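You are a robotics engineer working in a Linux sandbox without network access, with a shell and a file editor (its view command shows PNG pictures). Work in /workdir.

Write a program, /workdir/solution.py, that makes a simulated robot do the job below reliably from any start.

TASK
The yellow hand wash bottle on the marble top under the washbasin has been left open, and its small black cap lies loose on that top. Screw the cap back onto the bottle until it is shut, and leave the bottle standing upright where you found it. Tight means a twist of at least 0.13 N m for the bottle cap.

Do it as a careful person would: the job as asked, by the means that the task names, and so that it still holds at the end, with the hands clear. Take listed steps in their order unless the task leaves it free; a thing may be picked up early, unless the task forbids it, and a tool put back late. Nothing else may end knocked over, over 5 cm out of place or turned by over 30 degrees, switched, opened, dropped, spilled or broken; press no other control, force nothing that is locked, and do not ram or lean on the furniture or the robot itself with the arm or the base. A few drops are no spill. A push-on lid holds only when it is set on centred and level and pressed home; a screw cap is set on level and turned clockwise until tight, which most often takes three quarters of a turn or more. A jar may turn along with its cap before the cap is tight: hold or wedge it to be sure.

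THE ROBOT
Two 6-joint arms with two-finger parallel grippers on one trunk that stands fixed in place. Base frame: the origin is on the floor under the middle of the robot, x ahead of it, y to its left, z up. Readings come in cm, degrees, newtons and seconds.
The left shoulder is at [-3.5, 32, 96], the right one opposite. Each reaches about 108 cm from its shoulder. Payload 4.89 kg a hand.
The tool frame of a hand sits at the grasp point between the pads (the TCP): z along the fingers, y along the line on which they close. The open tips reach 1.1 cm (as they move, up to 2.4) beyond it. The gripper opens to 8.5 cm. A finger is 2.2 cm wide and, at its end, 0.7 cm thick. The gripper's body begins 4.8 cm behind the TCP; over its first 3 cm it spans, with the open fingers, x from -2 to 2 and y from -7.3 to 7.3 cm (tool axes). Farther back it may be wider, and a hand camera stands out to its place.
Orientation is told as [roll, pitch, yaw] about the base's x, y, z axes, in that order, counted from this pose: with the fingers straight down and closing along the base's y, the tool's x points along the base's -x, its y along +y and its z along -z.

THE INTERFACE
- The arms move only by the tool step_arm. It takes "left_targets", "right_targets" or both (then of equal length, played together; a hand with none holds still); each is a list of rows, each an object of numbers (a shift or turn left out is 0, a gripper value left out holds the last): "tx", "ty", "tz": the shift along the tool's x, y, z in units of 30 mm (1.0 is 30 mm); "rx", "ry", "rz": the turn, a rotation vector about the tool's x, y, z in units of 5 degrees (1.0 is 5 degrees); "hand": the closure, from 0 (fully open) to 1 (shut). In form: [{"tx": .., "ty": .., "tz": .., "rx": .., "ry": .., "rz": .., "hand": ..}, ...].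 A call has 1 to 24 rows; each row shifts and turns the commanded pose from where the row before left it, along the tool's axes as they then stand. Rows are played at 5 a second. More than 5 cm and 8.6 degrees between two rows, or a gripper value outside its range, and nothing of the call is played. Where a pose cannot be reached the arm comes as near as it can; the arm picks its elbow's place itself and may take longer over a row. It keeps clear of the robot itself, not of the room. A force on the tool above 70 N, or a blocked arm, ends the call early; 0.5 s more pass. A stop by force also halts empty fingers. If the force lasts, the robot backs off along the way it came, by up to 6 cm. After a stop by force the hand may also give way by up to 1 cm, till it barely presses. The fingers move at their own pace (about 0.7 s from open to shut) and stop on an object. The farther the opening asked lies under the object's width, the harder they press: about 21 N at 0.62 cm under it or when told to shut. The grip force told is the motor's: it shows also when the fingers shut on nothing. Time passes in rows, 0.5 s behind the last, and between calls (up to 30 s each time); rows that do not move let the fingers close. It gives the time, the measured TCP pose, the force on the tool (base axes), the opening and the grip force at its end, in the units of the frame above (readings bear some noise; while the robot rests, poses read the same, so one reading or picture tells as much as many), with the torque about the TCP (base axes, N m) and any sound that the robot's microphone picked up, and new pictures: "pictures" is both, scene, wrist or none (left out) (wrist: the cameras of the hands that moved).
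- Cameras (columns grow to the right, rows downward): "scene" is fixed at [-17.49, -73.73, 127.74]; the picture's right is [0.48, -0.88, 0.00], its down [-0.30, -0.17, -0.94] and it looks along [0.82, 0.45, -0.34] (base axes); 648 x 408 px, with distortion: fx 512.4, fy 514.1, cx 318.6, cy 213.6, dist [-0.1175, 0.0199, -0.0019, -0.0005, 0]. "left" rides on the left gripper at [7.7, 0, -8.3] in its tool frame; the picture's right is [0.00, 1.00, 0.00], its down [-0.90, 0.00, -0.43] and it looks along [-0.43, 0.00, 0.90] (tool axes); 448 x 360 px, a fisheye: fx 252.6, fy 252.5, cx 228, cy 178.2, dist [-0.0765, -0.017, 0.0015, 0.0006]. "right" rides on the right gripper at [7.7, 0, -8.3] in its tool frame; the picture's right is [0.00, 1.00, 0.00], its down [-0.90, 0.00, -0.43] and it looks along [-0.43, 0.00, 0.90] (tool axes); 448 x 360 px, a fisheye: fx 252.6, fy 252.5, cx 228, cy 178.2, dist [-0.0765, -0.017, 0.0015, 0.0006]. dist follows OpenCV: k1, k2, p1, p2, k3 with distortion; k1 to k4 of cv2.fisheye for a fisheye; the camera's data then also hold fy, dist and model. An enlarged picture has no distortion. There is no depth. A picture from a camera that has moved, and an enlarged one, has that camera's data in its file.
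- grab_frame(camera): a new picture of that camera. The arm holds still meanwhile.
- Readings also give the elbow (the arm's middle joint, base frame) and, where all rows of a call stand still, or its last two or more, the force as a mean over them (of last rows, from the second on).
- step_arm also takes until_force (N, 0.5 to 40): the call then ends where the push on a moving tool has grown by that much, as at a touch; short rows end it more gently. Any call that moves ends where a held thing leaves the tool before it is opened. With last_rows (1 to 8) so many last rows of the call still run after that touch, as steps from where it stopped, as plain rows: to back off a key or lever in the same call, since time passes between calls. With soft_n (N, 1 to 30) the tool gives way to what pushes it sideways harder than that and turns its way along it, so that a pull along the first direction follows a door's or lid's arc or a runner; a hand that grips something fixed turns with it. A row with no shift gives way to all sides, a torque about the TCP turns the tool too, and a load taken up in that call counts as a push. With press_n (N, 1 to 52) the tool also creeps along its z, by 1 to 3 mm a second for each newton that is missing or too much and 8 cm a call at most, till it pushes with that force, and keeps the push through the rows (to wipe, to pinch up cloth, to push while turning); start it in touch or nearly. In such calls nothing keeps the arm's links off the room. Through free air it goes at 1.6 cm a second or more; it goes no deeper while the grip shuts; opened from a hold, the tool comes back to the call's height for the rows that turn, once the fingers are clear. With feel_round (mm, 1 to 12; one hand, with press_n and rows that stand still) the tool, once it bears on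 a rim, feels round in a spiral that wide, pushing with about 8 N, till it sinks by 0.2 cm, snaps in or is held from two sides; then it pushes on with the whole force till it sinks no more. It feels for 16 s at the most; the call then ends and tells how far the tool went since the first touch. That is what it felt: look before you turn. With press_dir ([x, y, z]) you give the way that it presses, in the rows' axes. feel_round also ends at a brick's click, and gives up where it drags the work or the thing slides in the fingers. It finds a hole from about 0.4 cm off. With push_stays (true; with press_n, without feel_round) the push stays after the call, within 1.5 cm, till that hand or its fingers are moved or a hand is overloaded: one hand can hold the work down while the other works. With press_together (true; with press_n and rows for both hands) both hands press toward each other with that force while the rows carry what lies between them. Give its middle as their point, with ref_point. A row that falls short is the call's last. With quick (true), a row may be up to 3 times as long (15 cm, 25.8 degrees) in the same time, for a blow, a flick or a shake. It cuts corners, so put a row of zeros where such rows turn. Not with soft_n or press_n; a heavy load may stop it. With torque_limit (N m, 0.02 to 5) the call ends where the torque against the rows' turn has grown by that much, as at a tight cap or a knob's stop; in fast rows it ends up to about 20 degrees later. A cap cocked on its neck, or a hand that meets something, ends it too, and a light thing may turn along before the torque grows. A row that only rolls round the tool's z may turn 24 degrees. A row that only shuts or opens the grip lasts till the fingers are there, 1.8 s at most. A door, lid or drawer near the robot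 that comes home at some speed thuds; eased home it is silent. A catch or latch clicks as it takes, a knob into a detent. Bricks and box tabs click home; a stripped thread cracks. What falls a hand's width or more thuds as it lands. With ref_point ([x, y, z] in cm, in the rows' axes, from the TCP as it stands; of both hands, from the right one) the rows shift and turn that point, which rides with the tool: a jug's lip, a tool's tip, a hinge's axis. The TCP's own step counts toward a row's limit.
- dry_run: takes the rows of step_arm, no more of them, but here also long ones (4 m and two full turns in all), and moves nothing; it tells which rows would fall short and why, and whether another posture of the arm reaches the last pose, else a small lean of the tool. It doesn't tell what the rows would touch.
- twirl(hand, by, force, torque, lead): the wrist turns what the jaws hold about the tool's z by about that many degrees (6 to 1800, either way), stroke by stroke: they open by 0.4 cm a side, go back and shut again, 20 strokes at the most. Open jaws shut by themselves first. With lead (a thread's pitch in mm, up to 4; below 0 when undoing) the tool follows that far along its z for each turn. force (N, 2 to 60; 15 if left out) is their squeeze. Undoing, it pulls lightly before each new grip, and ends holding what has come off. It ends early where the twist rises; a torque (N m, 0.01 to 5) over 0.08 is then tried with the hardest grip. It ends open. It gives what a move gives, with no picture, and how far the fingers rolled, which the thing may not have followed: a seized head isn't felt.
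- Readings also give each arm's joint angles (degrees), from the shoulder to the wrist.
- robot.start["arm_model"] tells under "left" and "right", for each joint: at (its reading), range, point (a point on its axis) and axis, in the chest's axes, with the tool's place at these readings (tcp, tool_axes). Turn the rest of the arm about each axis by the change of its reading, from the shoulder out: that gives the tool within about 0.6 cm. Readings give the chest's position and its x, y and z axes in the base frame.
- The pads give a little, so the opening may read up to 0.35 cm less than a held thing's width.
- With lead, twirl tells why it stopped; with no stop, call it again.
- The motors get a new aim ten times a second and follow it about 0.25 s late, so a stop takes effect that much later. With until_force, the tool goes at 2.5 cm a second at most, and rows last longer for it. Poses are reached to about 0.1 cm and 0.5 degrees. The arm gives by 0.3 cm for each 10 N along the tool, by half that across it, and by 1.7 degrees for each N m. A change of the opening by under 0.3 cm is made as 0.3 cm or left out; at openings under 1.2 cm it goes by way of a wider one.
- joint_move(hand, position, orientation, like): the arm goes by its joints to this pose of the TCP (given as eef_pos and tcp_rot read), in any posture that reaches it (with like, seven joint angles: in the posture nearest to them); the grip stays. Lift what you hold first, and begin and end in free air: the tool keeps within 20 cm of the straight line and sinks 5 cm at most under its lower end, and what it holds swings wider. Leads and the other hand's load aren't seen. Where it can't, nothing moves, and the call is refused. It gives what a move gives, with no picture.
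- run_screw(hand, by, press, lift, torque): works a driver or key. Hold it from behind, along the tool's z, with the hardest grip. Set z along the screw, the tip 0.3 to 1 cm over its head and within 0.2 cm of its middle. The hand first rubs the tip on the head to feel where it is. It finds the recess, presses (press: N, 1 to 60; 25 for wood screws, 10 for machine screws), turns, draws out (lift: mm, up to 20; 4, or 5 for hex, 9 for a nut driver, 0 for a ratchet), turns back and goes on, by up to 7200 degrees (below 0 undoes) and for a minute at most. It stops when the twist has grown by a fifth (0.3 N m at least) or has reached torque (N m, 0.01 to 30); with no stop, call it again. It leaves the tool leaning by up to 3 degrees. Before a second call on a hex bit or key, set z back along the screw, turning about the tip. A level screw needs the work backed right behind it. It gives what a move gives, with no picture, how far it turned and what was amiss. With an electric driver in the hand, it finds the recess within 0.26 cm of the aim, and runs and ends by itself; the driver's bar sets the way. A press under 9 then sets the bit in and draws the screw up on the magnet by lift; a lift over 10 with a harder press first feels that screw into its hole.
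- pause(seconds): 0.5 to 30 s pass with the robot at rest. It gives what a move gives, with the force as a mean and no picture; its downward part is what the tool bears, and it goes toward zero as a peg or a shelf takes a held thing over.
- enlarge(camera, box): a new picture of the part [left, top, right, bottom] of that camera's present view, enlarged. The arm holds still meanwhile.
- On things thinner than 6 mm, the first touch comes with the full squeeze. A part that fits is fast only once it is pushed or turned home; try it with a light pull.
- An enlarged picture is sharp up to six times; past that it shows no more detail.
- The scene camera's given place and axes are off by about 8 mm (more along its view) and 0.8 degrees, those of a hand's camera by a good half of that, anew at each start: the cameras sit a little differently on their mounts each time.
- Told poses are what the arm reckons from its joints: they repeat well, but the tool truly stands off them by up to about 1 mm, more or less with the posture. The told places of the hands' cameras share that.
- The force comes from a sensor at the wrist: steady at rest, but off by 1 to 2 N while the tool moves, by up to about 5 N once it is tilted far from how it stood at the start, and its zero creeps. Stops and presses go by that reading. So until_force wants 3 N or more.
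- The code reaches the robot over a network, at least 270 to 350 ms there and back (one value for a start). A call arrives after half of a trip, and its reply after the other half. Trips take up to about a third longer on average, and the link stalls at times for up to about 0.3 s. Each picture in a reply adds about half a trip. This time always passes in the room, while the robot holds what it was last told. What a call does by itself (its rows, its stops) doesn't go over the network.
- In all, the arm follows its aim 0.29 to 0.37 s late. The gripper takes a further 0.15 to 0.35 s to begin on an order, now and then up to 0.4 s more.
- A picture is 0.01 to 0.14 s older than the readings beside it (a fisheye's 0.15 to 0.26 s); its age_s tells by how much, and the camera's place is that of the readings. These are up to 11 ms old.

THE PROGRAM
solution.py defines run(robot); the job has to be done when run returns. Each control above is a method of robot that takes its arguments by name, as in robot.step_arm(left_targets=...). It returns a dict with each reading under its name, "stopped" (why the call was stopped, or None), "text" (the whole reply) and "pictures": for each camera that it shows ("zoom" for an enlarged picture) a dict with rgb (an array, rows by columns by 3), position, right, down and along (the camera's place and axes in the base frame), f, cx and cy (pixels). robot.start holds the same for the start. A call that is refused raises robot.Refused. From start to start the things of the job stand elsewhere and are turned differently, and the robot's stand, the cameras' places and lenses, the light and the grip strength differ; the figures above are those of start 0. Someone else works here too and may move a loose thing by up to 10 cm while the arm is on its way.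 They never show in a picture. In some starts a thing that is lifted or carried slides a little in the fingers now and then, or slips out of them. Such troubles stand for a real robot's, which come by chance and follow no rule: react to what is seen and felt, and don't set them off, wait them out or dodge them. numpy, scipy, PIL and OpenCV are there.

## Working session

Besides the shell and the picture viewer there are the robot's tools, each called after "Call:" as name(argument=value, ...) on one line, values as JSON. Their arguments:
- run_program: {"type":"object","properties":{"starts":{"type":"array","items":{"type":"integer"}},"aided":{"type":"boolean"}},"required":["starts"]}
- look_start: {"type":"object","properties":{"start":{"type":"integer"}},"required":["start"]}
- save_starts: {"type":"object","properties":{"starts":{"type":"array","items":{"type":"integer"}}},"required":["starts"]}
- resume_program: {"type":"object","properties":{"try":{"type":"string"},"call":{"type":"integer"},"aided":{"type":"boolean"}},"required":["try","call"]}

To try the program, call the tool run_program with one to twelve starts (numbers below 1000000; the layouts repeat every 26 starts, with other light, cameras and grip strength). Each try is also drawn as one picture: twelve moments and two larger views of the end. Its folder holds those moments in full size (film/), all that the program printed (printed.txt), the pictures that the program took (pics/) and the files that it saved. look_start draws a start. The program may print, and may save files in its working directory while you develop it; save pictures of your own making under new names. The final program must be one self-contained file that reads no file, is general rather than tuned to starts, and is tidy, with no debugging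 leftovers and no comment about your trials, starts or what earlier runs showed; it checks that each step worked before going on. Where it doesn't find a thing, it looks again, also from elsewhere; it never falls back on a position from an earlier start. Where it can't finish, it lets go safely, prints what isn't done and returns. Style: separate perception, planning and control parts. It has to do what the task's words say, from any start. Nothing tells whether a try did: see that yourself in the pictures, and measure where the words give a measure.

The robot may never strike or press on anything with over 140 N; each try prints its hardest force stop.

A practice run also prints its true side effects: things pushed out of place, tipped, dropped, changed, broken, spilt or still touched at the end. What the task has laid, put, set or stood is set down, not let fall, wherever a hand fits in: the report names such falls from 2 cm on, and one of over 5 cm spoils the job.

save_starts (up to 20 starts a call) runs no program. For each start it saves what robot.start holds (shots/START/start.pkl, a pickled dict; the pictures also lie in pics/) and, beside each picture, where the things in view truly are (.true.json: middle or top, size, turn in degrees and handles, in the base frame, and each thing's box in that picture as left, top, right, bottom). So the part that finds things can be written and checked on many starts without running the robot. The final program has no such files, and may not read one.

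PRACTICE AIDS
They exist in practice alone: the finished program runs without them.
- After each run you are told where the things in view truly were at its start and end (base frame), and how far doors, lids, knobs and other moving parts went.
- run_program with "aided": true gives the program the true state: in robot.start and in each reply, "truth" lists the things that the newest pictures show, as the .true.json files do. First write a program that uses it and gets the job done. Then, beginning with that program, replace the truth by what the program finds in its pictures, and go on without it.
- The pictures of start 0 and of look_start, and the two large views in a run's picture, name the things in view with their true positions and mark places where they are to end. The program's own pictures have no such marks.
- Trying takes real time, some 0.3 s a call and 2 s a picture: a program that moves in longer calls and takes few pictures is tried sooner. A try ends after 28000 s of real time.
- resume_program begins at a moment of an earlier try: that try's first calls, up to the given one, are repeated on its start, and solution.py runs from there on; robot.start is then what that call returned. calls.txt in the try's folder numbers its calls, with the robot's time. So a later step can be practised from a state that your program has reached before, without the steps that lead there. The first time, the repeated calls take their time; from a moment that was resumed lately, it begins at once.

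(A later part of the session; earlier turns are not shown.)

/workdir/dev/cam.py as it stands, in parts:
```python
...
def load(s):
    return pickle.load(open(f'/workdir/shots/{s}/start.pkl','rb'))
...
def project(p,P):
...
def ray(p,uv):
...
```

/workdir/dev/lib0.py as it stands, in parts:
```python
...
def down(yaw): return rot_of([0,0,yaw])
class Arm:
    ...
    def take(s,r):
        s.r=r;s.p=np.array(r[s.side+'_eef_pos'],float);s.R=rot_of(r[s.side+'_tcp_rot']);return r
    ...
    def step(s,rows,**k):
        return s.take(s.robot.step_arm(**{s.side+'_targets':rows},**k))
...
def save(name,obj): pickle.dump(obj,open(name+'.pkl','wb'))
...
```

```bash
cd /workdir; cat > dev/ba.py <<'E'
import sys; sys.path.insert(0,'dev')
from cam import *
from scipy.spatial.transform import Rotation as Rot
from scipy.optimize import least_squares
def corr(p,m):
    q=dict(p);A=np.stack([p['right'],p['down'],p['along']],1)
    q['position']=p['position']+A@m[:3];B=A@Rot.from_rotvec(m[3:],degrees=True).as_matrix()
    q['right'],q['down'],q['along']=B.T;return q
if __name__=='__main__':
    o=pickle.load(open('runs/009_start4/out.pkl','rb'));P=list(o.values())
    sift=cv2.SIFT_create(contrastThreshold=0.01)
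    F=[]
    for p in P:
        g=cv2.resize(cv2.cvtColor(p['rgb'],cv2.COLOR_RGB2GRAY),None,fx=2,fy=2,interpolation=cv2.INTER_CUBIC)
        k,d=sift.detectAndCompute(g,None);F.append(((np.array([x.pt for x in k])-0.5)/2,d))
    M=[]
    bf=cv2.BFMatcher()
    for i in range(len(P)):
        for j in range(i):
            m=[a for a,b in bf.knnMatch(F[i][1],F[j][1],k=2) if a.distance<0.65*b.distance]
            if not m: continue
            a=F[i][0][[x.queryIdx for x in m]];b=F[j][0][[x.trainIdx for x in m]]
            ok=np.linalg.norm(a-b,axis=1)>4
            if ok.sum(): M.append((i,j,a[ok],b[ok]))
    def res(m):
        Q=[corr(p,m) for p in P];r=[]
        for i,j,a,b in M:
            ra,rb=ray(Q[i],a),ray(Q[j],b);t=Q[j]['position']-Q[i]['position'];t/=np.linalg.norm(t)
            na,nb=np.cross(t,ra),np.cross(t,rb)
            r.append(252*np.sum(na*rb,1)/np.sqrt((na**2).sum(1)+(nb**2).sum(1)))
        return np.concatenate(r)
    m=np.zeros(6)
    for s in [3,1,.4]: m=least_squares(res,m,loss='cauchy',f_scale=s).x;r=res(m);print(m.round(3),len(r),np.median(abs(r)),(abs(r)<1).mean())
    pickle.dump([corr(p,m) for p in P],open('dev/cal4.pkl','wb'))
E
python3 dev/ba.py
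cat > dev/wire2.py <<'E'
import sys; sys.path.insert(0,'dev')
from cam import *
from scipy.optimize import least_squares
from scipy.ndimage import map_coordinates, gaussian_filter
Q=pickle.load(open('dev/cal4.pkl','rb'))
def circ(c,r,z,n=90): a=np.linspace(0,2*np.pi,n); return np.c_[c[0]+r*np.cos(a),c[1]+r*np.sin(a),0*a+z]
def seg(*P):
    P=np.array(P,float); return np.vstack([np.linspace(P[i],P[i+1],20) for i in range(len(P)-1)])
exec(open('dev/roomdef.py').read())
ims=[]
for i in map(int,sys.argv[1:]):
    p=Q[i];S=1.7;im=cv2.resize(p['rgb'],None,fx=S,fy=S,interpolation=cv2.INTER_CUBIC)
    for l in L:
        for u in (project(p,l+[55,0,0])+.5)*S-.5:
            cv2.circle(im,tuple(np.round(u).astype(int)),1,(255,0,0),-1)
    ims.append(im)
cv2.imwrite('dev/a.png',np.vstack([np.hstack(ims[:2]),np.hstack(ims[2:])])[...,::-1])
E
cat > dev/roomdef.py <<'E'
W=35.5
L=[seg([-4.5,-4.5,76.6],[W,-4.5,76.6],[W,43.5,76.6],[-4.5,43.5,76.6],[-4.5,-4.5,76.6]),circ([15.5,20],18.3,91.5),circ([0,0],1.22,78,10),circ([15.2,-1.4],1,93.4,10),
   seg([W,-60,122],[W,60,122]), seg([W-8,-2,130],[W-8,40,130]),seg([W,-2,130],[W-8,-2,130],[W-8,-2,150]),seg([W,20,111],[17,20,111],[17,20,106]),seg([27.5,-52,80],[27.5,-20,80],[W,-20,80])]
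E
python3 dev/wire2.py 0 4 7 8
```

```text
[-0.056  0.422  0.01  -0.308 -0.126 -0.232] 2256 16.07333957780621 0.32136524822695034
[-0.294  0.449 -0.132 -0.383  0.068 -0.166] 2256 16.0362886402663 0.33111702127659576
[-0.289  0.494 -0.151 -0.371  0.085 -0.151] 2256 16.163415485797728 0.33023049645390073
```

View /workdir/dev/a.png

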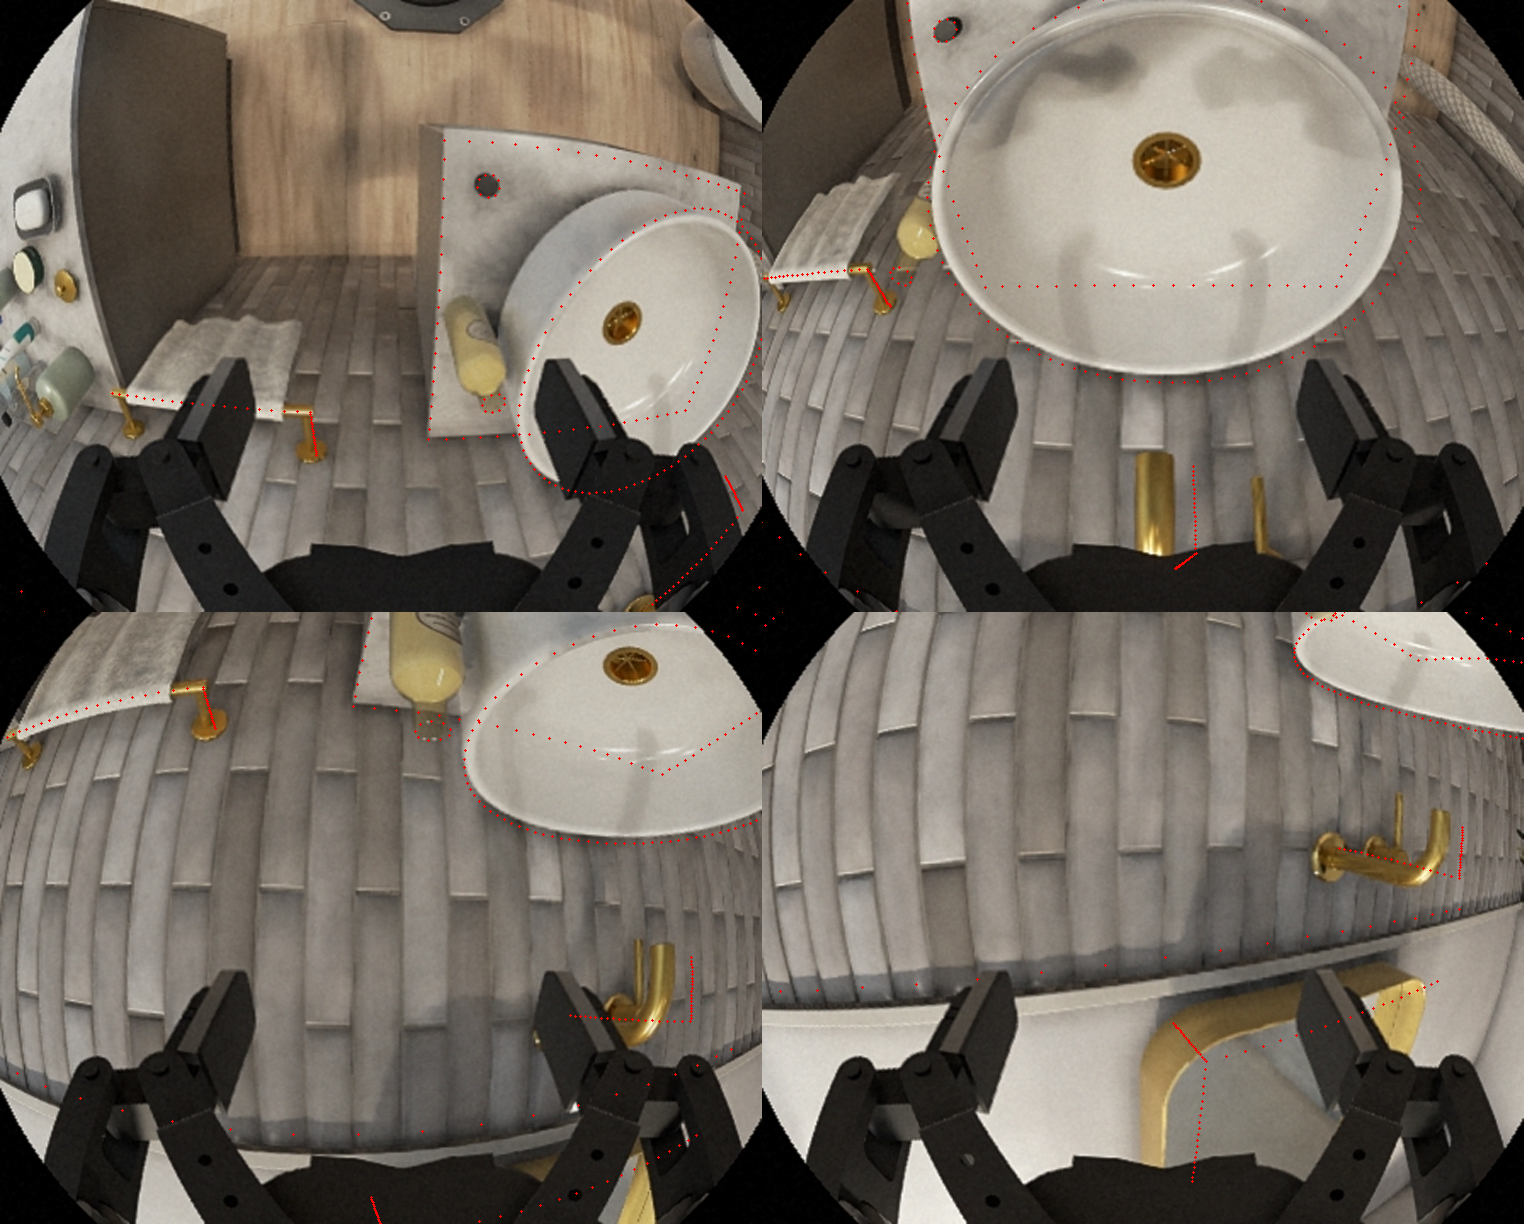

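```bash
cd /workdir; cat > dev/fitroom.py <<'E'
import sys; sys.path.insert(0,'dev')
from cam import *
from scipy.optimize import least_squares
from scipy.ndimage import map_coordinates, gaussian_filter
Q=pickle.load(open('dev/cal4.pkl','rb'))
G=[gaussian_filter(np.log(p['rgb'].astype(float)+10),(0.7,0.7,0)) for p in Q]
O=np.array([55,0,0])
def fit(curve,x,pol,use,ch=2):
    x=np.array(x,float)
    for rng in [10,6,4,3,2]:
        obs=[]
        for i in use:
            p=Q[i];A,B=curve(x);u=project(p,A+O);n=project(p,B+O)-u
            t=np.gradient(u,axis=0);t/=np.linalg.norm(t,axis=1,keepdims=True);m=np.c_[-t[:,1],t[:,0]];m*=np.sign((m*n).sum(1))[:,None]
            s=np.arange(-rng,rng+.01,.25);S=u[:,None]+s[None,:,None]*m[:,None]
            pr=map_coordinates(G[i][...,ch],[S[...,1],S[...,0]],order=1,cval=np.nan)
            g=np.gradient(pr,axis=1)*4*pol;ok=np.isfinite(g).all(1)&(np.nanmin(pr,axis=1,initial=9)>np.log(60));g=np.nan_to_num(g)
            k=g.argmax(1);ok&=g.max(1)>0.04
            obs.append((i,ok,S[np.arange(len(k)),k],m))
        def res(x):
            A,_=curve(x);return np.concatenate([((project(Q[i],A+O)-e)*m).sum(1)[ok] for i,ok,e,m in obs])
        x=least_squares(res,x,loss='cauchy',f_scale=rng/5).x
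    r=res(x);print(x.round(2),len(r),np.median(abs(r)).round(2));return x
a=np.linspace(0,2*np.pi,120)
def rim(x): return [np.c_[x[0]+r*np.cos(a),x[1]+r*np.sin(a),0*a+x[3]] for r in (x[2],x[2]+.3)]
fit(rim,[15.5,19.3,17.8,91.3],-1,range(12))
def line(p0,p1,n):
    def f(x):
        A=np.linspace(p0,p1,40)+x[0]*np.array(n)+[0,0,0];return A,A+.3*np.array(n)
    return f
fit(line([-4.5,-4,76.6],[-4.5,42,76.6],[-1,0,0]),[0],-1,range(12))
fit(line([-4,-4.5,76.6],[35,-4.5,76.6],[0,-1,0]),[0],-1,range(12))
fit(line([-4,43.5,76.6],[8,43.5,76.6],[0,1,0]),[0],-1,range(12))
fit(line([35.5,-4,76.6],[35.5,6,76.6],[1,0,0]),[0],-1,range(12))
def tri(obs):
    A=0;b=0
    for i,u in obs:
        d=ray(Q[i],np.array(u)/1.7)[0];M=np.eye(3)-np.outer(d,d);A=A+M;b=b+M@Q[i]['position']
    return (np.linalg.solve(A,b)-O).round(1)
print('spout tip',tri([(4,(1153-762,454)),(7,(664,944-612)),(8,(1441-762,812-612))]))
print('drain',tri([(0,(622,323)),(4,(1166-762,160)),(7,(630,666-612))]))
print('rail foot',tri([(0,(311,450)),(4,(884-762,305)),(7,(210,724-612))]))
def hit(i,u,ax,val):
    d=ray(Q[i],np.array(u)/1.7)[0];p=Q[i]['position']-O;return (p+d*(val-p[ax])/d[ax]).round(1)
print('mirror side at wall',hit(8,(1142-762,1100-612),0,35.5),'bottom at wall',hit(8,(1250-762,993-612),0,35.5),'ledge',hit(8,(1100-762,985-612),0,35.5))
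E
python3 dev/fitroom.py
```

```text
[15.56 19.34 17.58 91.  ] 855 0.27
[1.18] 219 0.26
[0.1] 306 0.63
[-1.39] 154 0.25
[-0.63] 259 0.25
spout tip [ 18.5  17.9 104.9]
drain [15.5 19.3 79.2]
rail foot [ 34.6 -20.5  80.2]
mirror side at wall [ 35.5  -5.7 140.5] bottom at wall [ 35.5   7.8 128.1] ledge [ 35.5 -10.  124.1]
```

```bash
cd /workdir; cat > dev/e7.py <<'E'
def run(robot):
    a=Arm(robot,'right');a.take(robot.pause(seconds=0.5));out={}
    R=down(15)
    def sh(d,n=1,**k):
        t=R.T@np.array(d)/3/n
        a.step([dict(tx=float(t[0]),ty=float(t[1]),tz=float(t[2]))]*n,**k)
    for i,d in enumerate([(0,0,0)]+[(0,0.03,0)]*7+[(0,-0.03,0)]*5+[(0.03,0,0)]*5):
        sh(d);p=robot.enlarge(camera='right',box=[190,140,265,215])['pictures']['zoom'];p['d']=d;p['tcp']=a.r['right_eef_pos'];p['j']=a.r['right_joint angles'];out['s%d'%i]=p
    save('out',out)
E
cat dev/lib0.py dev/e7.py > solution.py
```

```text
(no output)
```

Call:
resume_program(try="003_start4", call=3, aided=true)

```text
start 4: the program ran to its end; ended at 40 s after 37 calls; force stops 0; side effects: none; picture: runs/010_start4/film.png
truly, at the start (base frame, cm): hand wash bottle middle [70.2, -1.4, 85.0], turned -113.0 degrees; temperature knob middle [87.0, 27.3, 112.2], turned to 0.0 degrees (shut -45.0, open 45.0); tap lever middle [86.0, 27.3, 107.1], turned to 0.0 degrees (shut 0.0, open 48.0); bottle cap middle [55.0, 0.0, 77.3], turned 0.0 degrees
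truly, at the end (base frame, cm): hand wash bottle middle [70.2, -1.4, 85.0], turned -113.0 degrees; bottle cap middle [55.0, 0.0, 77.3], turned 0.0 degrees; vanity drawer middle [61.8, 18.9, 44.6], slid to 0.0 (shut 0.0, open 30.0)
truly, parts that move: temperature knob turns from -45 (shut) to 45 (open) degrees: 0 at the start, 0 to 0 on the way, 0 at the end; tap lever turns from 0 (shut) to 48 (open) degrees: 0 at the start, 0 to 0 on the way, 0 at the end; vanity drawer slides from 0 (shut) to 300 (open) mm: 0 at the start, 0 to 0 on the way, 0 at the end
```

```bash
cd /workdir; cat > dev/q.py <<'E'
import sys,glob; sys.path.insert(0,'dev')
from cam import *
from scipy import ndimage as ni
o=pickle.load(open(sorted(glob.glob('runs/*'))[-1]+'/out.pkl','rb'))
c=np.zeros(3);first=None
for k,p in o.items():
    g=ni.gaussian_filter(p['rgb'].mean(2),1.5);m=g<0.55*np.percentile(g,80)
    m=ni.binary_opening(m,iterations=3);l,n=ni.label(m);idx=l[260,210];ys,xs=np.nonzero(l==idx)
    d=ray(p,[xs.mean(),ys.mean()])[0];P=p['position']+d*(77.3-p['position'][2])/d[2]
    c+=p['d']
    if first is None: first=p['position']
    print(k,'cmd',c[:2].round(2),'told',(p['position']-first)[:2].round(2),'cap seen at',P[:2].round(3),len(xs),p['j'])
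E
python3 dev/q.py
```

```text
s0 cmd [0. 0.] told [0. 0.] cap seen at [54.147  0.068] 59403 [28.6, 34.0, 0.0, 97.5, 131.6, 89.9, 13.6]
s1 cmd [0.   0.03] told [0. 0.] cap seen at [54.146  0.067] 59370 [28.6, 34.0, 0.0, 97.5, 131.6, 89.9, 13.6]
s2 cmd [0.   0.06] told [0. 0.] cap seen at [54.143  0.071] 59944 [28.6, 34.0, 0.0, 97.5, 131.6, 89.9, 13.6]
s3 cmd [0.   0.09] told [0.   0.11] cap seen at [54.17   0.073] 59231 [28.7, 34.1, 0.0, 97.4, 131.5, 89.9, 13.7]
s4 cmd [0.   0.12] told [0.   0.11] cap seen at [54.17   0.073] 59107 [28.7, 34.1, 0.0, 97.4, 131.5, 89.9, 13.7]
s5 cmd [0.   0.15] told [0.01 0.11] cap seen at [54.184  0.072] 58961 [28.7, 34.1, 0.0, 97.4, 131.5, 89.9, 13.7]
s6 cmd [0.   0.18] told [0.01 0.1 ] cap seen at [54.177  0.067] 59637 [28.7, 34.1, 0.0, 97.4, 131.5, 89.9, 13.7]
s7 cmd [0.   0.21] told [0.   0.22] cap seen at [54.19  0.09] 58759 [28.8, 34.1, 0.0, 97.3, 131.5, 89.9, 13.7]
s8 cmd [0.   0.18] told [0.   0.22] cap seen at [54.188  0.093] 58868 [28.8, 34.1, 0.0, 97.3, 131.5, 89.9, 13.7]
s9 cmd [0.   0.15] told [0.   0.08] cap seen at [54.169  0.057] 59801 [28.7, 34.1, 0.0, 97.4, 131.5, 89.9, 13.7]
s10 cmd [0.   0.12] told [-0.01  0.09] cap seen at [54.164  0.063] 59478 [28.7, 34.1, 0.0, 97.4, 131.5, 89.9, 13.7]
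s11 cmd [0.   0.09] told [-0.01  0.09] cap seen at [54.164  0.062] 59294 [28.7, 34.1, 0.0, 97.4, 131.5, 89.9, 13.7]
s12 cmd [0.   0.06] told [ 0.01 -0.01] cap seen at [54.162  0.059] 59578 [28.6, 34.0, 0.0, 97.5, 131.6, 89.9, 13.6]
s13 cmd [0.03 0.06] told [0.01 0.  ] cap seen at [54.162  0.064] 59505 [28.6, 34.0, 0.0, 97.5, 131.6, 89.9, 13.6]
s14 cmd [0.06 0.06] told [0.01 0.  ] cap seen at [54.164  0.065] 59352 [28.6, 34.0, 0.0, 97.5, 131.6, 89.9, 13.6]
s15 cmd [0.09 0.06] told [0.09 0.01] cap seen at [54.183  0.079] 61049 [28.5, 34.1, 0.0, 97.4, 131.5, 89.9, 13.5]
s16 cmd [0.12 0.06] told [0.09 0.01] cap seen at [54.183  0.078] 61494 [28.6, 34.1, 0.0, 97.4, 131.5, 89.9, 13.5]
s17 cmd [0.15 0.06] told [0.09 0.01] cap seen at [54.182  0.078] 61387 [28.6, 34.1, 0.0, 97.4, 131.5, 89.9, 13.5]
```

```bash
mkdir -p /workdir/dev/src; cd /workdir
cat > dev/src/00_head.py <<'E'
"""Screw the loose black cap back onto the yellow hand wash bottle.

One hand (the capper) picks the cap up and screws it on from above, the other (the holder)
grips the bottle's body against the twist. Where the bottle stands too close to the wall or
too far away for that, it is carried along the marble top and put back afterwards.

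Units are cm, degrees, N and N m. A pose is [x, y, z, lean_x, lean_y, yaw] in the base frame:
the fingers point down, are turned by yaw and are then tilted by the rotation vector lean.
"""
from dataclasses import dataclass

import cv2
import numpy as np
from scipy import ndimage
from scipy.optimize import least_squares
from scipy.spatial.transform import Rotation

# ======================================================================================
# Sizes of things
# ======================================================================================

CAP_RADIUS = 1.22
CAP_HEIGHT = 1.43
CAP_DROP = 0.83           # how far the cap sinks over the neck before its thread bears
THREAD_PITCH = 0.3
BOTTLE_RADIUS = 2.4
BOTTLE_HEIGHT = 16.8
BODY_HEIGHT = 12.7        # of the straight part below the shoulder
NECK_RADIUS = 1.0

# The washstand, in its own frame: origin under the middle of the basin, x towards the wall.
TOP_Z = 76.6
TOP_LOW = np.array([-21.0, -23.9])
TOP_HIGH = np.array([19.3, 22.8])
BASIN_RADIUS = 17.6
RIM_Z = 91.0
FIXTURES = {
    "cabinet": ([-22, -24, 0], [20, 23, TOP_Z - 1.2]),
    "wall": ([19.3, -200, 0], [40, 200, 250]),
    "ledge": ([17, -200, 122], [40, 200, 128]),
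    "mirror": ([9.5, -26, 127.5], [40, 26, 200]),
    "tap": ([1, -4, 104], [40, 11, 115]),
    "towel rail": ([9, -73, 50], [40, -38, 82]),
    "side cabinet": ([-50, -140, 0], [40, -70, 103]),
    "plant": ([-8, 32, 0], [40, 90, 135]),
}

# The robot.
ROBOT_BEAM = ([-12, -53, 60], [15, 53, 81])
FULL_OPENING = 8.5
FINGERS_DOWN = np.diag([-1.0, 1.0, -1.0])
NECK_TOP_Z = TOP_Z + BOTTLE_HEIGHT


class Setback(Exception):
    """A step did not work out; the job may go on after a fresh look."""


# ======================================================================================
# Geometry
# ======================================================================================

def unit(v):
    return v / np.linalg.norm(v, axis=-1, keepdims=True)


def heading_vector(degrees):
    angle = np.radians(degrees)
    return np.stack([np.cos(angle), np.sin(angle)], axis=-1)


def heading_of(v):
    return np.degrees(np.arctan2(v[..., 1], v[..., 0]))


def wrap(degrees):
    return (degrees + 180.0) % 360.0 - 180.0


def at_height(xy, z):
    xy = np.asarray(xy, float)
    return np.concatenate([xy[..., :2], np.broadcast_to(z, xy.shape[:-1])[..., None]], axis=-1)


def make_pose(point, yaw, lean=0.0, towards=None, ahead=0.0):
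    """The pose that has `point` on the tool's axis, `ahead` of the TCP, leaning `towards` a heading."""
    dx, dy = heading_vector(yaw if towards is None else towards)
    return advanced(np.array([*point, lean * dy, -lean * dx, yaw], float), -ahead)


def tool_axes(poses):
    poses = np.asarray(poses, float)
    lean = Rotation.from_rotvec(at_height(poses[..., 3:5], 0.0), degrees=True)
    yaw = Rotation.from_rotvec(poses[..., 5:6] * [0.0, 0.0, 1.0], degrees=True)
    return (lean * yaw).as_matrix() @ FINGERS_DOWN


def pose_from_axes(point, axes, near_yaw):
    swing = np.cross([0.0, 0.0, -1.0], axes[:, 2])
    sine = np.linalg.norm(swing)
    lean = swing * np.degrees(np.arctan2(sine, -axes[2, 2])) / max(sine, 1e-9)
    level = Rotation.from_rotvec(-lean, degrees=True).as_matrix() @ axes
    return np.array([*point, *lean[:2], near_yaw + wrap(heading_of(-level[:, 0]) - near_yaw)])


def shifted(pose, shift=(0.0, 0.0, 0.0), turn=0.0):
    return pose + np.array([*shift, 0.0, 0.0, turn])


def raised(pose, by):
    return shifted(pose, (0.0, 0.0, by))


def advanced(pose, by):
    return shifted(pose, tool_axes(pose)[:, 2] * by)


def subdivide(waypoints, step, turn):
    """Poses along the waypoints, at most `step` and `turn` apart, the first and last included."""
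    poses = [np.asarray(waypoints[0], float)]
    for goal in waypoints[1:]:
        change = goal - poses[-1]
        angle = np.linalg.norm(change[3:5]) + abs(change[5])
        count = int(np.ceil(max(np.linalg.norm(change[:3]) / step, angle / turn, 1e-9)))
        poses.extend(np.linspace(poses[-1], goal, count + 1)[1:])
    return np.array(poses)


def tip_reach(opening):
    """How far the finger tips stand out beyond the TCP."""
    return 2.42 - 1.3 * (opening / FULL_OPENING) ** 2.7


@dataclass
class Washstand:
    """Where the washstand is in the base frame."""
    centre: np.ndarray
    yaw: float

    def _turn(self):
        c, s = heading_vector(self.yaw)
        return np.array([[c, s], [-s, c]])

    def to_base(self, points):
        points = np.array(points, float)
        points[..., :2] = points[..., :2] @ self._turn() + self.centre
        return points

    def to_own(self, points):
        points = np.array(points, float)
        points[..., :2] = (points[..., :2] - self.centre) @ self._turn().T
        return points

    def has_room(self, xy, from_edge, from_basin):
        """Whether points lie on the free part of the marble top."""
        own = self.to_own(xy)[..., :2]
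        inside = np.all((own > TOP_LOW + from_edge) & (own < TOP_HIGH - from_edge), axis=-1)
        return inside & (np.linalg.norm(own, axis=-1) > BASIN_RADIUS + from_basin)


E
cat > dev/src/20_plan.py <<'E'
# ======================================================================================
# Planning
# ======================================================================================

def box_distance(points, low, high):
    outside = np.maximum(low - points, points - high)
    return np.linalg.norm(np.maximum(outside, 0), axis=-1) + np.minimum(outside.max(axis=-1), 0)


def post_distance(points, xy, radius, top):
    """Signed distance to an upright cylinder that ends at the height `top`."""
    side = np.linalg.norm(points[..., :2] - xy, axis=-1) - radius
    above = points[..., 2] - top
    return np.hypot(np.maximum(side, 0), np.maximum(above, 0)) + np.minimum(np.maximum(side, above), 0)


def hand_spheres(opening):
    """Spheres [x, y, z, radius] in the tool frame that make up the gripper with its camera."""
    tip, half = tip_reach(opening), opening / 2
    knuckle = np.array([half + 1.7, tip - 5.6])
    elbow = np.array([3.75 + 0.28 * opening, -6.3 - 0.26 * opening])
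    finger = [(0.75, half + 0.38, tip - 0.35, 0.35)]
    finger += [(0.4, half + 0.7, tip - back, 0.7) for back in (1.4, 2.6, 3.8)]
    finger += [(0.8, *(knuckle + share * (elbow - knuckle)), 1.2) for share in (0.0, 0.33, 0.67, 1.0)]
    spheres = [(sx * x, sy * y, z, r) for x, y, z, r in finger for sx in (-1, 1) for sy in (-1, 1)]
    for side in (-1, 1):
        spheres += [(0, side, -7.2, 2.4), (7.7, 0.7 * side, -9.4, 1.8),
                    (-4.2, side, -9.4, 1.3), (-4.2, side, -11.3, 1.3)]
    spheres += [(5, 0, -11.7, 1.2), (0, 0, -11, 3.8), (0, 0, -14, 3.8), (0, 0, -17, 3.8),
                (0, 0, -20.5, 4.3), (0, 0, -24, 4.6), (0, 0, -26.5, 4.6)]
    return np.array(spheres, float)


class ArmModel:
    """Closed-form kinematics of one arm in the posture that it starts in (elbow up)."""

    JOINT_MARGIN = np.array([5, 5, 16, 5, 12, 6])

    def __init__(self, start, side):
        model = start["arm_model"][side]
        points, axes = np.array(model["point"]), np.array(model["axis"])
        self.mirror = 1.0 if side == "right" else -1.0
        self.base = np.array(start["chest position"]) + points[0] @ np.array(start["chest axes"])
        self.upper = np.linalg.norm(np.cross(points[3] - points[0], axes[1]))
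        self.fore = np.linalg.norm(np.cross(points[4] - points[3], axes[1]))
        self.offset = abs((points[5] - points[0]) @ axes[1])
        self.link = abs((points[6] - points[5]) @ axes[5])
        self.tool = abs((np.array(model["tcp"]) - points[5]) @ axes[6])
        self.ranges = np.delete(np.array(model["range"]), 2, axis=0)
        self.ranges[4, 0] = 0.0

    def bearing(self, point):
        """The yaw at which the wrist roll is in the middle of its range, fingers down at `point`."""
        away = np.asarray(point)[..., :2] - self.base[:2]
        sine = np.clip(self.offset / np.linalg.norm(away, axis=-1), -1, 1)
        return heading_of(away) - self.mirror * np.degrees(np.arcsin(sine))

    def natural_yaw(self, point, yaw):
        """The same direction as `yaw`, counted so that the wrist roll can get there."""
        return self.bearing(point) + wrap(yaw - self.bearing(point))

    def solve(self, poses):
        """Joint angles and link spheres for each of the poses."""
        axes = tool_axes(poses)
        fingers, up = axes[:, :, 2], np.array([0.0, 0.0, 1.0])
        wrist = poses[:, :3] - self.tool * fingers
        bearing = self.bearing(wrist)
        ahead = at_height(heading_vector(bearing), 0.0)
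        inward = self.mirror * np.cross(up, ahead)
        link = self.mirror * unit(np.cross(fingers, inward))
        bend = wrist - self.link * link
        forward, height = np.sum((bend - self.base) * ahead, axis=1), bend[:, 2] - self.base[2]
        cosine = (forward ** 2 + height ** 2 - self.upper ** 2 - self.fore ** 2) / (2 * self.upper * self.fore)
        elbow = np.arccos(np.clip(cosine, -1, 1))
        shoulder = np.arctan2(forward, height) - np.arctan2(self.fore * np.sin(elbow),
                                                            self.upper + self.fore * np.cos(elbow))
        pitch = shoulder + elbow + np.arctan2(link[:, 2], np.sum(link * ahead, axis=1))
        swing = np.arccos(np.clip(-np.sum(fingers * inward, axis=1), -1, 1))
        roll = np.degrees(np.arctan2(np.sum(link * axes[:, :, 1], axis=1), -np.sum(link * axes[:, :, 0], axis=1)))
        level_roll = bearing - poses[:, 5]
        roll = level_roll + wrap(roll - level_roll)
        joints = np.column_stack([self.mirror * bearing, np.degrees([shoulder, elbow, pitch, swing]).T,
                                  self.mirror * roll])

        knee = self.base + self.upper * (np.sin(shoulder)[:, None] * ahead + np.cos(shoulder)[:, None] * up)
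        side = self.offset * inward
        links = [(self.base + side, knee + side, 6.5, 8), (knee + side, knee, 6.5, 3),
                 (knee, bend - side, 5.5, 9), (bend - 1.1 * side, bend, 5.0, 4), (bend, wrist, 4.8, 3)]
        spheres = [np.insert(np.linspace(a, b, count, axis=1), 3, radius, axis=2) for a, b, radius, count in links]
        return joints, np.concatenate(spheres, axis=1)

    def reaches(self, poses):
        return self.in_range(self.solve(np.atleast_2d(poses))[0])

    def in_range(self, joints):
        return bool(np.all((joints > self.ranges[:, 0] + self.JOINT_MARGIN)
                           & (joints < self.ranges[:, 1] - self.JOINT_MARGIN)))

    def spheres(self, poses, opening):
        """Joint angles, and all spheres of arm and hand in the base frame, for each of the poses."""
        poses = np.atleast_2d(poses)
        joints, arm = self.solve(poses)
        hand = np.tile(hand_spheres(opening), (len(poses), 1, 1))
        hand[..., :3] = hand[..., :3] @ tool_axes(poses).transpose(0, 2, 1) + poses[:, None, :3]
        return joints, np.concatenate([hand, arm], axis=1)


class Obstacles:
    """What an arm has to keep clear of: the room and, where given, bottle, cap and the other arm."""

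    ROOM_ALLOWANCE = 0.5

    def __init__(self, stand, bottle=None, cap=None, other_arm=None):
        self.stand, self.bottle, self.cap, self.other_arm = stand, bottle, cap, other_arm

    def clearance(self, arm, poses, opening):
        """The least gap over all the poses; minus infinity if the arm cannot take one of them."""
        joints, spheres = arm.spheres(poses, opening)
        if not arm.in_range(joints):
            return -np.inf
        points, own = spheres[..., :3], self.stand.to_own(spheres[..., :3])
        gaps = [box_distance(own, *box) for box in FIXTURES.values()]
        gaps += [post_distance(own, 0.0, BASIN_RADIUS, RIM_Z), box_distance(points, *ROBOT_BEAM)]
        if self.bottle is not None:
            gaps.append(post_distance(points, self.bottle, BOTTLE_RADIUS, TOP_Z + BODY_HEIGHT + 0.5))
            gaps.append(post_distance(points, self.bottle, CAP_RADIUS, NECK_TOP_Z + 0.6))
        if self.cap is not None:
            gaps.append(post_distance(points, self.cap, CAP_RADIUS, TOP_Z + CAP_HEIGHT))
        if self.other_arm is not None:
            between = np.linalg.norm(points[..., None, :] - self.other_arm[:, :3], axis=-1)
            gaps.append((between - self.other_arm[:, 3]).min(axis=-1) - 1.0)
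        return float((np.min(gaps, axis=0) - spheres[..., 3]).min())

    def path_clearance(self, arm, waypoints, opening):
        return self.clearance(arm, subdivide(waypoints, 1.5, 8.0), opening)


E
cat > dev/src/30_control.py <<'E'
# ======================================================================================
# Control
# ======================================================================================

class Hand:
    """Moves one arm through poses and keeps its latest readings."""

    def __init__(self, robot, side):
        self.robot, self.side = robot, side
        self.model = ArmModel(robot.start, side)
        self.reply = robot.start
        self.aim = np.zeros(6)
        self.aim = self.pose

    def reading(self, name):
        return self.reply[f"{self.side}_{name}"]

    @property
    def pose(self):
        axes = Rotation.from_euler("xyz", self.reading("tcp_rot"), degrees=True).as_matrix() @ FINGERS_DOWN
        return pose_from_axes(self.reading("eef_pos"), axes, self.aim[5])

    @property
    def opening(self):
        return self.reading("gripper_width")

    def step(self, rows, **options):
        self.reply = self.robot.step_arm(**{f"{self.side}_targets": rows}, **options)
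        return self.reply["stopped"]

    def rest(self, seconds=0.5):
        self.reply = self.robot.pause(seconds=seconds)

    def play(self, poses, **options):
        """Plays the poses, one a row; tells why it was stopped, if it was."""
        poses = np.vstack([self.aim, poses])
        axes = tool_axes(poses)
        shifts = np.einsum("nij,ni->nj", axes[:-1], np.diff(poses[:, :3], axis=0)) / 3.0
        turns = Rotation.from_matrix(axes[:-1].transpose(0, 2, 1) @ axes[1:]).as_rotvec(degrees=True) / 5.0
        rows = [dict(zip(("tx", "ty", "tz", "rx", "ry", "rz"), map(float, row))) for row in np.hstack([shifts, turns])]
        for first in range(0, len(rows), 24):
            self.aim = poses[min(first + 24, len(rows))]
            stopped = self.step(rows[first:first + 24], **options)
            if stopped:
                self.aim = self.pose
                return stopped
        if "press_n" in options:
            self.aim = self.pose
        return None

    def move(self, *waypoints, speed=14.0, turn_speed=38.0):
        """Goes through free air and checks that it arrives."""
        stopped = self.play(subdivide([self.aim, *waypoints], speed / 5, turn_speed / 5)[1:])
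        error = self.pose - self.aim
        if np.linalg.norm(error[:3]) > 0.15 or np.abs(error[3:]).max() > 0.7:
            self.aim = self.pose
        if stopped or np.linalg.norm(error[:3]) > 1.0 or np.abs(error[3:]).max() > 4.0:
            raise Setback(f"the {self.side} hand did not arrive ({stopped or 'it fell short'})")

    def feel(self, goal, force=4.0, speed=0.8):
        """Goes slowly towards a pose; tells whether it touched something on the way."""
        start = self.aim
        stopped = self.play(subdivide([start, goal], speed / 5, 2.0)[1:], until_force=force)
        if stopped:
            way = goal - start
            self.aim = start + way * ((self.pose - start)[:3] @ way[:3]) / (way[:3] @ way[:3])
        return bool(stopped)

    def set_opening(self, opening):
        self.step([{"hand": float(1.0 - opening / FULL_OPENING)}])


E
cat > dev/e8.py <<'E'
def tr(robot,tag=''):
    r=robot.grab_frame(camera='scene')
    print('   TRUTH',tag,[(t['name'][-3:],t['centre'],t['yaw'],t['tilt']) for t in r['truth'] if 'bottle' in t['name']])
def show(h,tag=''):
    print(tag,h.reply['time_s'],h.pose.round(2),'F',h.reading('wrist_force'),'T',h.reading('torque'),'w',h.opening,h.reading('finger_force'),h.reply['stopped'])
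def run(robot):
    T={t['name']:np.array(t['centre']) for t in robot.start['truth']}
    cap,b=T['bottle cap'][:2],T['hand wash bottle'][:2]
    stand=Washstand(cap+[15.56,19.34],0.0)
    L,R=Hand(robot,'left'),Hand(robot,'right')
    for h in (L,R): print(h.model.solve(h.aim[None])[0].round(1),h.reading('joint angles'))
    R.move(make_pose([48,-38,112],0))
    L.set_opening(3.6)
    L.move(make_pose([*cap,100],10),make_pose([*cap,81],10));show(L)
    L.feel(make_pose([*cap,78],10));show(L,'touch')
    L.move(raised(L.aim,0.35));L.set_opening(0);show(L,'grip')
    L.move(make_pose([*cap,98],10),make_pose([*b,98],70),make_pose([*b,96.4],70))
    for off in [(0,0),(.07,0),(-.07,0),(0,.1),(0,-.1),(.1,.1),(-.1,.1),(.1,-.1),(-.1,-.1)]:
        L.move(make_pose([*(b+off),96.4],70));L.feel(make_pose([*(b+off),94.5],70));show(L,off)
        if L.pose[2]<95.6: break
        L.move(raised(L.aim,0.4))
    L.play(subdivide([L.aim,shifted(L.aim,turn=-150)],1,12)[1:],press_n=6);show(L,'turned');tr(robot)
    L.set_opening(3.6);L.move(raised(L.aim,3))
    ob=Obstacles(stand,other_arm=L.model.spheres(L.aim,3.6)[1][0])
    for th in range(30,110,10):
        g=make_pose([*b,85],th,70,ahead=0.3);print(th,round(ob.path_clearance(R.model,[advanced(g,-9),g],7.0),2),R.model.solve(g[None])[0].round())
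    g=make_pose([*b,85],70,70,ahead=0.3)
    R.set_opening(7.0)
    via=raised(advanced(g,-14),8)
    print(Obstacles(stand,b,other_arm=ob.other_arm).path_clearance(R.model,[R.aim,via,advanced(g,-7)],7.0))
    R.move(via,advanced(g,-7));show(R);print(R.reading('joint angles'),R.model.solve(R.aim[None])[0].round(1))
    print(R.feel(g,speed=2.5));R.set_opening(0);show(R,'held');tr(robot)
    L.move(make_pose([*b,95.0],60));L.rest();show(L)
    L.reply=robot.twirl(hand='left',by=500,force=60,torque=0.18,lead=3);print(L.reply['text']);tr(robot)
E
cat dev/src/00_head.py dev/src/20_plan.py dev/src/30_control.py dev/e8.py > solution.py
```

```text
(no output)
```

Call:
run_program(starts=[1], aided=true)

```text
start 1: the program ran to its end; ended at 71 s after 22 calls; force stops 0; side effects: hand wash is still touched; picture: runs/011_start1/film.png
truly, at the start (base frame, cm): hand wash bottle middle [76.3, 4.5, 85.0], turned 117.0 degrees; tap lever middle [91.0, 32.3, 107.1], turned to 0.0 degrees (shut 0.0, open 48.0); temperature knob middle [92.0, 32.3, 112.2], turned to 0.0 degrees (shut -45.0, open 45.0); bottle cap middle [60.0, 5.0, 77.3], turned 0.0 degrees
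truly, at the end (base frame, cm): hand wash bottle middle [76.3, 4.5, 85.0], turned 103.0 degrees; bottle cap middle [76.3, 4.4, 93.0], turned 57.0 degrees; tap lever middle [91.0, 32.3, 107.1], turned to 0.0 degrees (shut 0.0, open 48.0); hand towel middle [87.5, -31.0, 69.5], its own corners [[88.2, -43.4, 56.5], [89.5, -19.0, 57.1], [86.7, -19.6, 58.4], [86.2, -43.3, 59.1]], 7% lying open
truly, parts that move: tap lever turns from 0 (shut) to 48 (open) degrees: 0 at the start, 0 to 0 on the way, 0 at the end; temperature knob turns from -45 (shut) to 45 (open) degrees: 0 at the start, 0 to 0 on the way, 0 at the end; vanity drawer slides from 0 (shut) to 300 (open) mm: 0 at the start, 0 to 0 on the way, 0 at the end
 as the tool got
grip 15.9 [ 6.002e+01  4.990e+00  7.923e+01 -2.000e-02  1.000e-01  1.000e+01] F [-0.3, -0.4, 0.6] T [0.04, -0.05, 0.0] w 2.45 43.2 None
(0, 0) 24.0 [ 7.630e+01  4.420e+00  9.528e+01  1.900e-01 -7.000e-02  7.010e+01] F [-0.8, -0.8, 1.2] T [0.12, -0.1, 0.02] w 2.4 43.3 stopped in row 10 (left hand): the force on the tool changed by as much as was asked; the commanded pose now lies on the row's line, as far along as the tool got
turned 27.6 [ 7.627e+01  4.390e+00  9.516e+01 -3.900e-01 -7.000e-02 -8.030e+01] F [-1.1, -2.7, 6.2] T [-0.08, 0.07, 0.03] w 2.4 42.6 None
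   TRUTH  [('tle', [76.2, 4.5, 85.0], 104.0, 1), ('cap', [76.3, 4.4, 93.2], -81.0, 1)]
30 -2.09 [[ 22.  59.  90. 219.  97.  -3.]]
40 -1.83 [[ 18.  59.  90. 218. 110.  -8.]]
50 -1.46 [[ 15.  59.  89. 215. 122. -13.]]
60 -0.97 [[ 12.  60.  87. 208. 134. -21.]]
70 -0.38 [[ 10.  60.  84. 198. 144. -30.]]
80 -0.85 [[  9.  60.  81. 182. 153. -45.]]
90 -inf [[  8.  59.  77. 157. 158. -67.]]
100 -inf [[  8.  58.  70. 122. 160. -96.]]
-4.2286608451482435
 38.7 [ 73.87  -1.9   87.58  65.82 -23.83  70.1 ] F [-0.7, 1.1, 3.5] T [-0.47, 0.08, -0.1] w 7.03 0.1 None
[5.0, 53.2, 0.0, 94.5, 196.9, 31.6, -36.4] [[  5.   53.4  94.4 197.  148.4 -36.3]]
True
held 45.3 [ 76.02   3.87  85.25  65.99 -23.64  70.33] F [-5.0, -4.1, 3.6] T [-0.5, 0.08, 0.18] w 4.73 42.1 None
   TRUTH  [('tle', [76.3, 4.5, 85.0], 104.0, 1), ('cap', [76.3, 4.4, 93.2], -81.0, 1)]
 51.9 [7.627e+01 4.440e+00 9.503e+01 1.400e-01 4.000e-02 6.000e+01] F [-0.5, -0.3, 0.9] T [0.02, -0.07, 0.02] w 3.6 0.0 None
time_s: 70.5
left_eef_pos: [76.31, 4.33, 94.89]
left_tcp_rot: [-0.4, 0.1, -102.3]
left_wrist_force: [0.0, -0.2, 0.4]
left_mean force: [0.11, 0.1, 0.52]
left_torque: [0.02, 0.0, 0.01]
left_gripper_width: 3.72
left_finger_force: 0.0
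left_joint angles: [18.5, 45.3, 0.0, 54.7, 99.5, 90.1, -83.7]
left_elbow: [34.4, 31.71, 125.92]
right_eef_pos: [76.06, 3.85, 85.25]
right_tcp_rot: [-0.5, -70.0, 70.5]
right_wrist_force: [-1.4, -3.7, 3.3]
right_mean force: [-1.35, -3.63, 3.17]
right_torque: [-0.51, 0.05, 0.11]
right_gripper_width: 4.73
right_finger_force: 41.7
right_joint angles: [9.9, 59.9, 0.0, 84.3, 198.2, 35.5, -30.8]
right_elbow: [42.09, -35.0, 117.29]
chest position: [0.01, -0.03, 95.99]
chest axes: [[1.0, 0.0, 0.0], [0.0, 1.0, 0.0001], [0.0, -0.0001, 1.0]]
fingers rolled: 181.0
strokes: 3
stopped: the twist at the wrist rose to the torque asked for
   TRUTH  [('tle', [76.3, 4.5, 85.0], 103.0, 0), ('cap', [76.3, 4.4, 93.0], 57.0, 0)]
```

```bash
cd /workdir; cat > dev/dbg.py <<'E'
np.set_printoptions(suppress=True,precision=2,linewidth=200)
import pickle
def tr(robot,tag=''):
    r=robot.grab_frame(camera='scene')
    print('   TRUTH',tag,[(t['name'][-3:],t['centre'],t['yaw'],t['tilt']) for t in r['truth'] if 'bottle' in t['name']])
def show(h,tag=''):
    print(tag,h.reply['time_s'],h.pose.round(2),'F',h.reading('wrist_force'),'T',h.reading('torque'),'w',h.opening,h.reading('finger_force'),(h.reply['stopped'] or '')[:90],h.reply.get('sound',''))
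E
cat > dev/e9.py <<'E'
def run(robot):
    L,R=Hand(robot,'left'),Hand(robot,'right')
    L.rest();L.aim=L.pose;L.move(make_pose([76.3,4.45,94.95],60));L.rest();show(L)
    L.set_opening(0);show(L);tr(robot)
    for i in range(30):
        L.play([shifted(L.aim,turn=-(2 if i<10 else 4))]);
        ts=[]
        for k in range(3): L.rest();ts.append((L.reading('torque')[2],L.reply['right_torque'][2]))
        print(L.pose[5].round(1),ts,[k for k in L.reply if 'sound' in k or 'heard' in k],L.reply['text'].split('1.0]]')[-1])
        if i%5==4: tr(robot)
E
cat dev/src/00_head.py dev/src/20_plan.py dev/src/30_control.py dev/dbg.py dev/e9.py > solution.py
```

```text
(no output)
```

Call:
resume_program(try="011_start1", call=22, aided=true)

```text
start 1: the program ran to its end; ended at 240 s after 131 calls; force stops 0; side effects: hand wash is still touched; hand wash/cap is still touched; picture: runs/012_start1/film.png
truly, at the start (base frame, cm): hand wash bottle middle [76.3, 4.5, 85.0], turned 117.0 degrees; tap lever middle [91.0, 32.3, 107.1], turned to 0.0 degrees (shut 0.0, open 48.0); temperature knob middle [92.0, 32.3, 112.2], turned to 0.0 degrees (shut -45.0, open 45.0); bottle cap middle [60.0, 5.0, 77.3], turned 0.0 degrees
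truly, at the end (base frame, cm): hand wash bottle middle [76.3, 4.4, 85.0], turned 102.0 degrees; bottle cap middle [76.3, 4.4, 93.0], turned 53.0 degrees; tap lever middle [91.0, 32.3, 107.1], turned to 0.0 degrees (shut 0.0, open 48.0); hand towel middle [87.5, -31.0, 69.5], its own corners [[88.2, -43.4, 56.5], [89.5, -19.0, 57.1], [86.7, -19.6, 58.4], [86.2, -43.3, 59.1]], 7% lying open
truly, parts that move: tap lever turns from 0 (shut) to 48 (open) degrees: 0 at the start, 0 to 0 on the way, 0 at the end; temperature knob turns from -45 (shut) to 45 (open) degrees: 0 at the start, 0 to 0 on the way, 0 at the end; vanity drawer slides from 0 (shut) to 300 (open) mm: 0 at the start, 0 to 0 on the way, 0 at the end
 79.1 [76.24  4.49 94.89  0.09 -0.05 60.  ] F [0.0, 0.0, -0.5] T [-0.02, 0.0, 0.01] w 3.72 0.0  
 80.8 [76.28  4.45 94.92  0.04 -0.14 60.  ] F [2.1, -0.8, 0.1] T [-0.1, -0.09, 0.0] w 2.4 42.9  
   TRUTH  [('tle', [76.3, 4.5, 85.0], 103.0, 0), ('cap', [76.3, 4.4, 93.0], 57.0, 0)]
58.7 [(0.24, -0.14), (0.24, -0.16), (0.24, -0.14)] [] 
56.7 [(0.45, -0.26), (0.45, -0.26), (0.44, -0.26)] [] 
55.2 [(0.61, -0.37), (0.61, -0.45), (0.6, -0.42)] [] 
53.1 [(0.65, -0.51), (0.64, -0.5), (0.63, -0.49)] [] 
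51.2 [(0.7, -0.55), (0.69, -0.58), (0.69, -0.58)] [] 
   TRUTH  [('tle', [76.3, 4.4, 85.0], 102.0, 0), ('cap', [76.2, 4.4, 93.0], 53.0, 0)]
49.4 [(0.77, -0.62), (0.76, -0.66), (0.75, -0.59)] [] 
47.5 [(0.76, -0.63), (0.75, -0.62), (0.75, -0.58)] [] 
45.6 [(0.76, -0.62), (0.75, -0.61), (0.74, -0.63)] [] 
43.4 [(0.72, -0.59), (0.72, -0.6), (0.71, -0.58)] [] 
41.6 [(0.72, -0.6), (0.72, -0.57), (0.71, -0.59)] [] 
   TRUTH  [('tle', [76.3, 4.4, 85.0], 102.0, 1), ('cap', [76.2, 4.4, 93.0], 53.0, 1)]
36.9 [(0.63, -0.48), (0.61, -0.48), (0.61, -0.48)] [] 
32.8 [(0.55, -0.41), (0.52, -0.39), (0.51, -0.41)] [] 
29.2 [(0.58, -0.42), (0.57, -0.41), (0.56, -0.42)] [] 
25.2 [(0.74, -0.58), (0.73, -0.58), (0.73, -0.57)] [] 
21.2 [(0.81, -0.61), (0.81, -0.62), (0.8, -0.61)] [] 
   TRUTH  [('tle', [76.3, 4.4, 85.0], 102.0, 1), ('cap', [76.2, 4.4, 93.0], 53.0, 1)]
17.2 [(0.73, -0.55), (0.73, -0.53), (0.72, -0.52)] [] 
13.3 [(0.65, -0.45), (0.64, -0.51), (0.64, -0.49)] [] 
8.9 [(0.59, -0.45), (0.58, -0.4), (0.57, -0.42)] [] 
4.9 [(0.61, -0.37), (0.59, -0.44), (0.59, -0.39)] [] 
1.3 [(0.68, -0.5), (0.68, -0.45), (0.67, -0.48)] [] 
   TRUTH  [('tle', [76.3, 4.4, 85.0], 102.0, 0), ('cap', [76.2, 4.5, 93.0], 53.0, 0)]
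-2.7 [(0.78, -0.6), (0.77, -0.58), (0.76, -0.55)] [] 
-6.8 [(0.72, -0.52), (0.71, -0.54), (0.7, -0.53)] [] 
-11.0 [(0.69, -0.51), (0.68, -0.51), (0.68, -0.46)] [] 
-14.8 [(0.65, -0.52), (0.65, -0.48), (0.63, -0.41)] [] 
-19.2 [(0.53, -0.36), (0.52, -0.34), (0.51, -0.36)] [] 
   TRUTH  [('tle', [76.3, 4.4, 85.0], 102.0, 0), ('cap', [76.3, 4.5, 93.0], 54.0, 0)]
-22.7 [(0.61, -0.42), (0.61, -0.46), (0.6, -0.46)] [] 
-26.8 [(0.73, -0.53), (0.72, -0.47), (0.72, -0.51)] [] 
-30.7 [(0.8, -0.57), (0.78, -0.55), (0.78, -0.6)] [] 
-34.7 [(0.73, -0.55), (0.73, -0.53), (0.72, -0.52)] [] 
-38.9 [(0.62, -0.45), (0.61, -0.43), (0.61, -0.45)] [] 
   TRUTH  [('tle', [76.3, 4.4, 85.0], 102.0, 0), ('cap', [76.3, 4.4, 93.0], 53.0, 0)]
```

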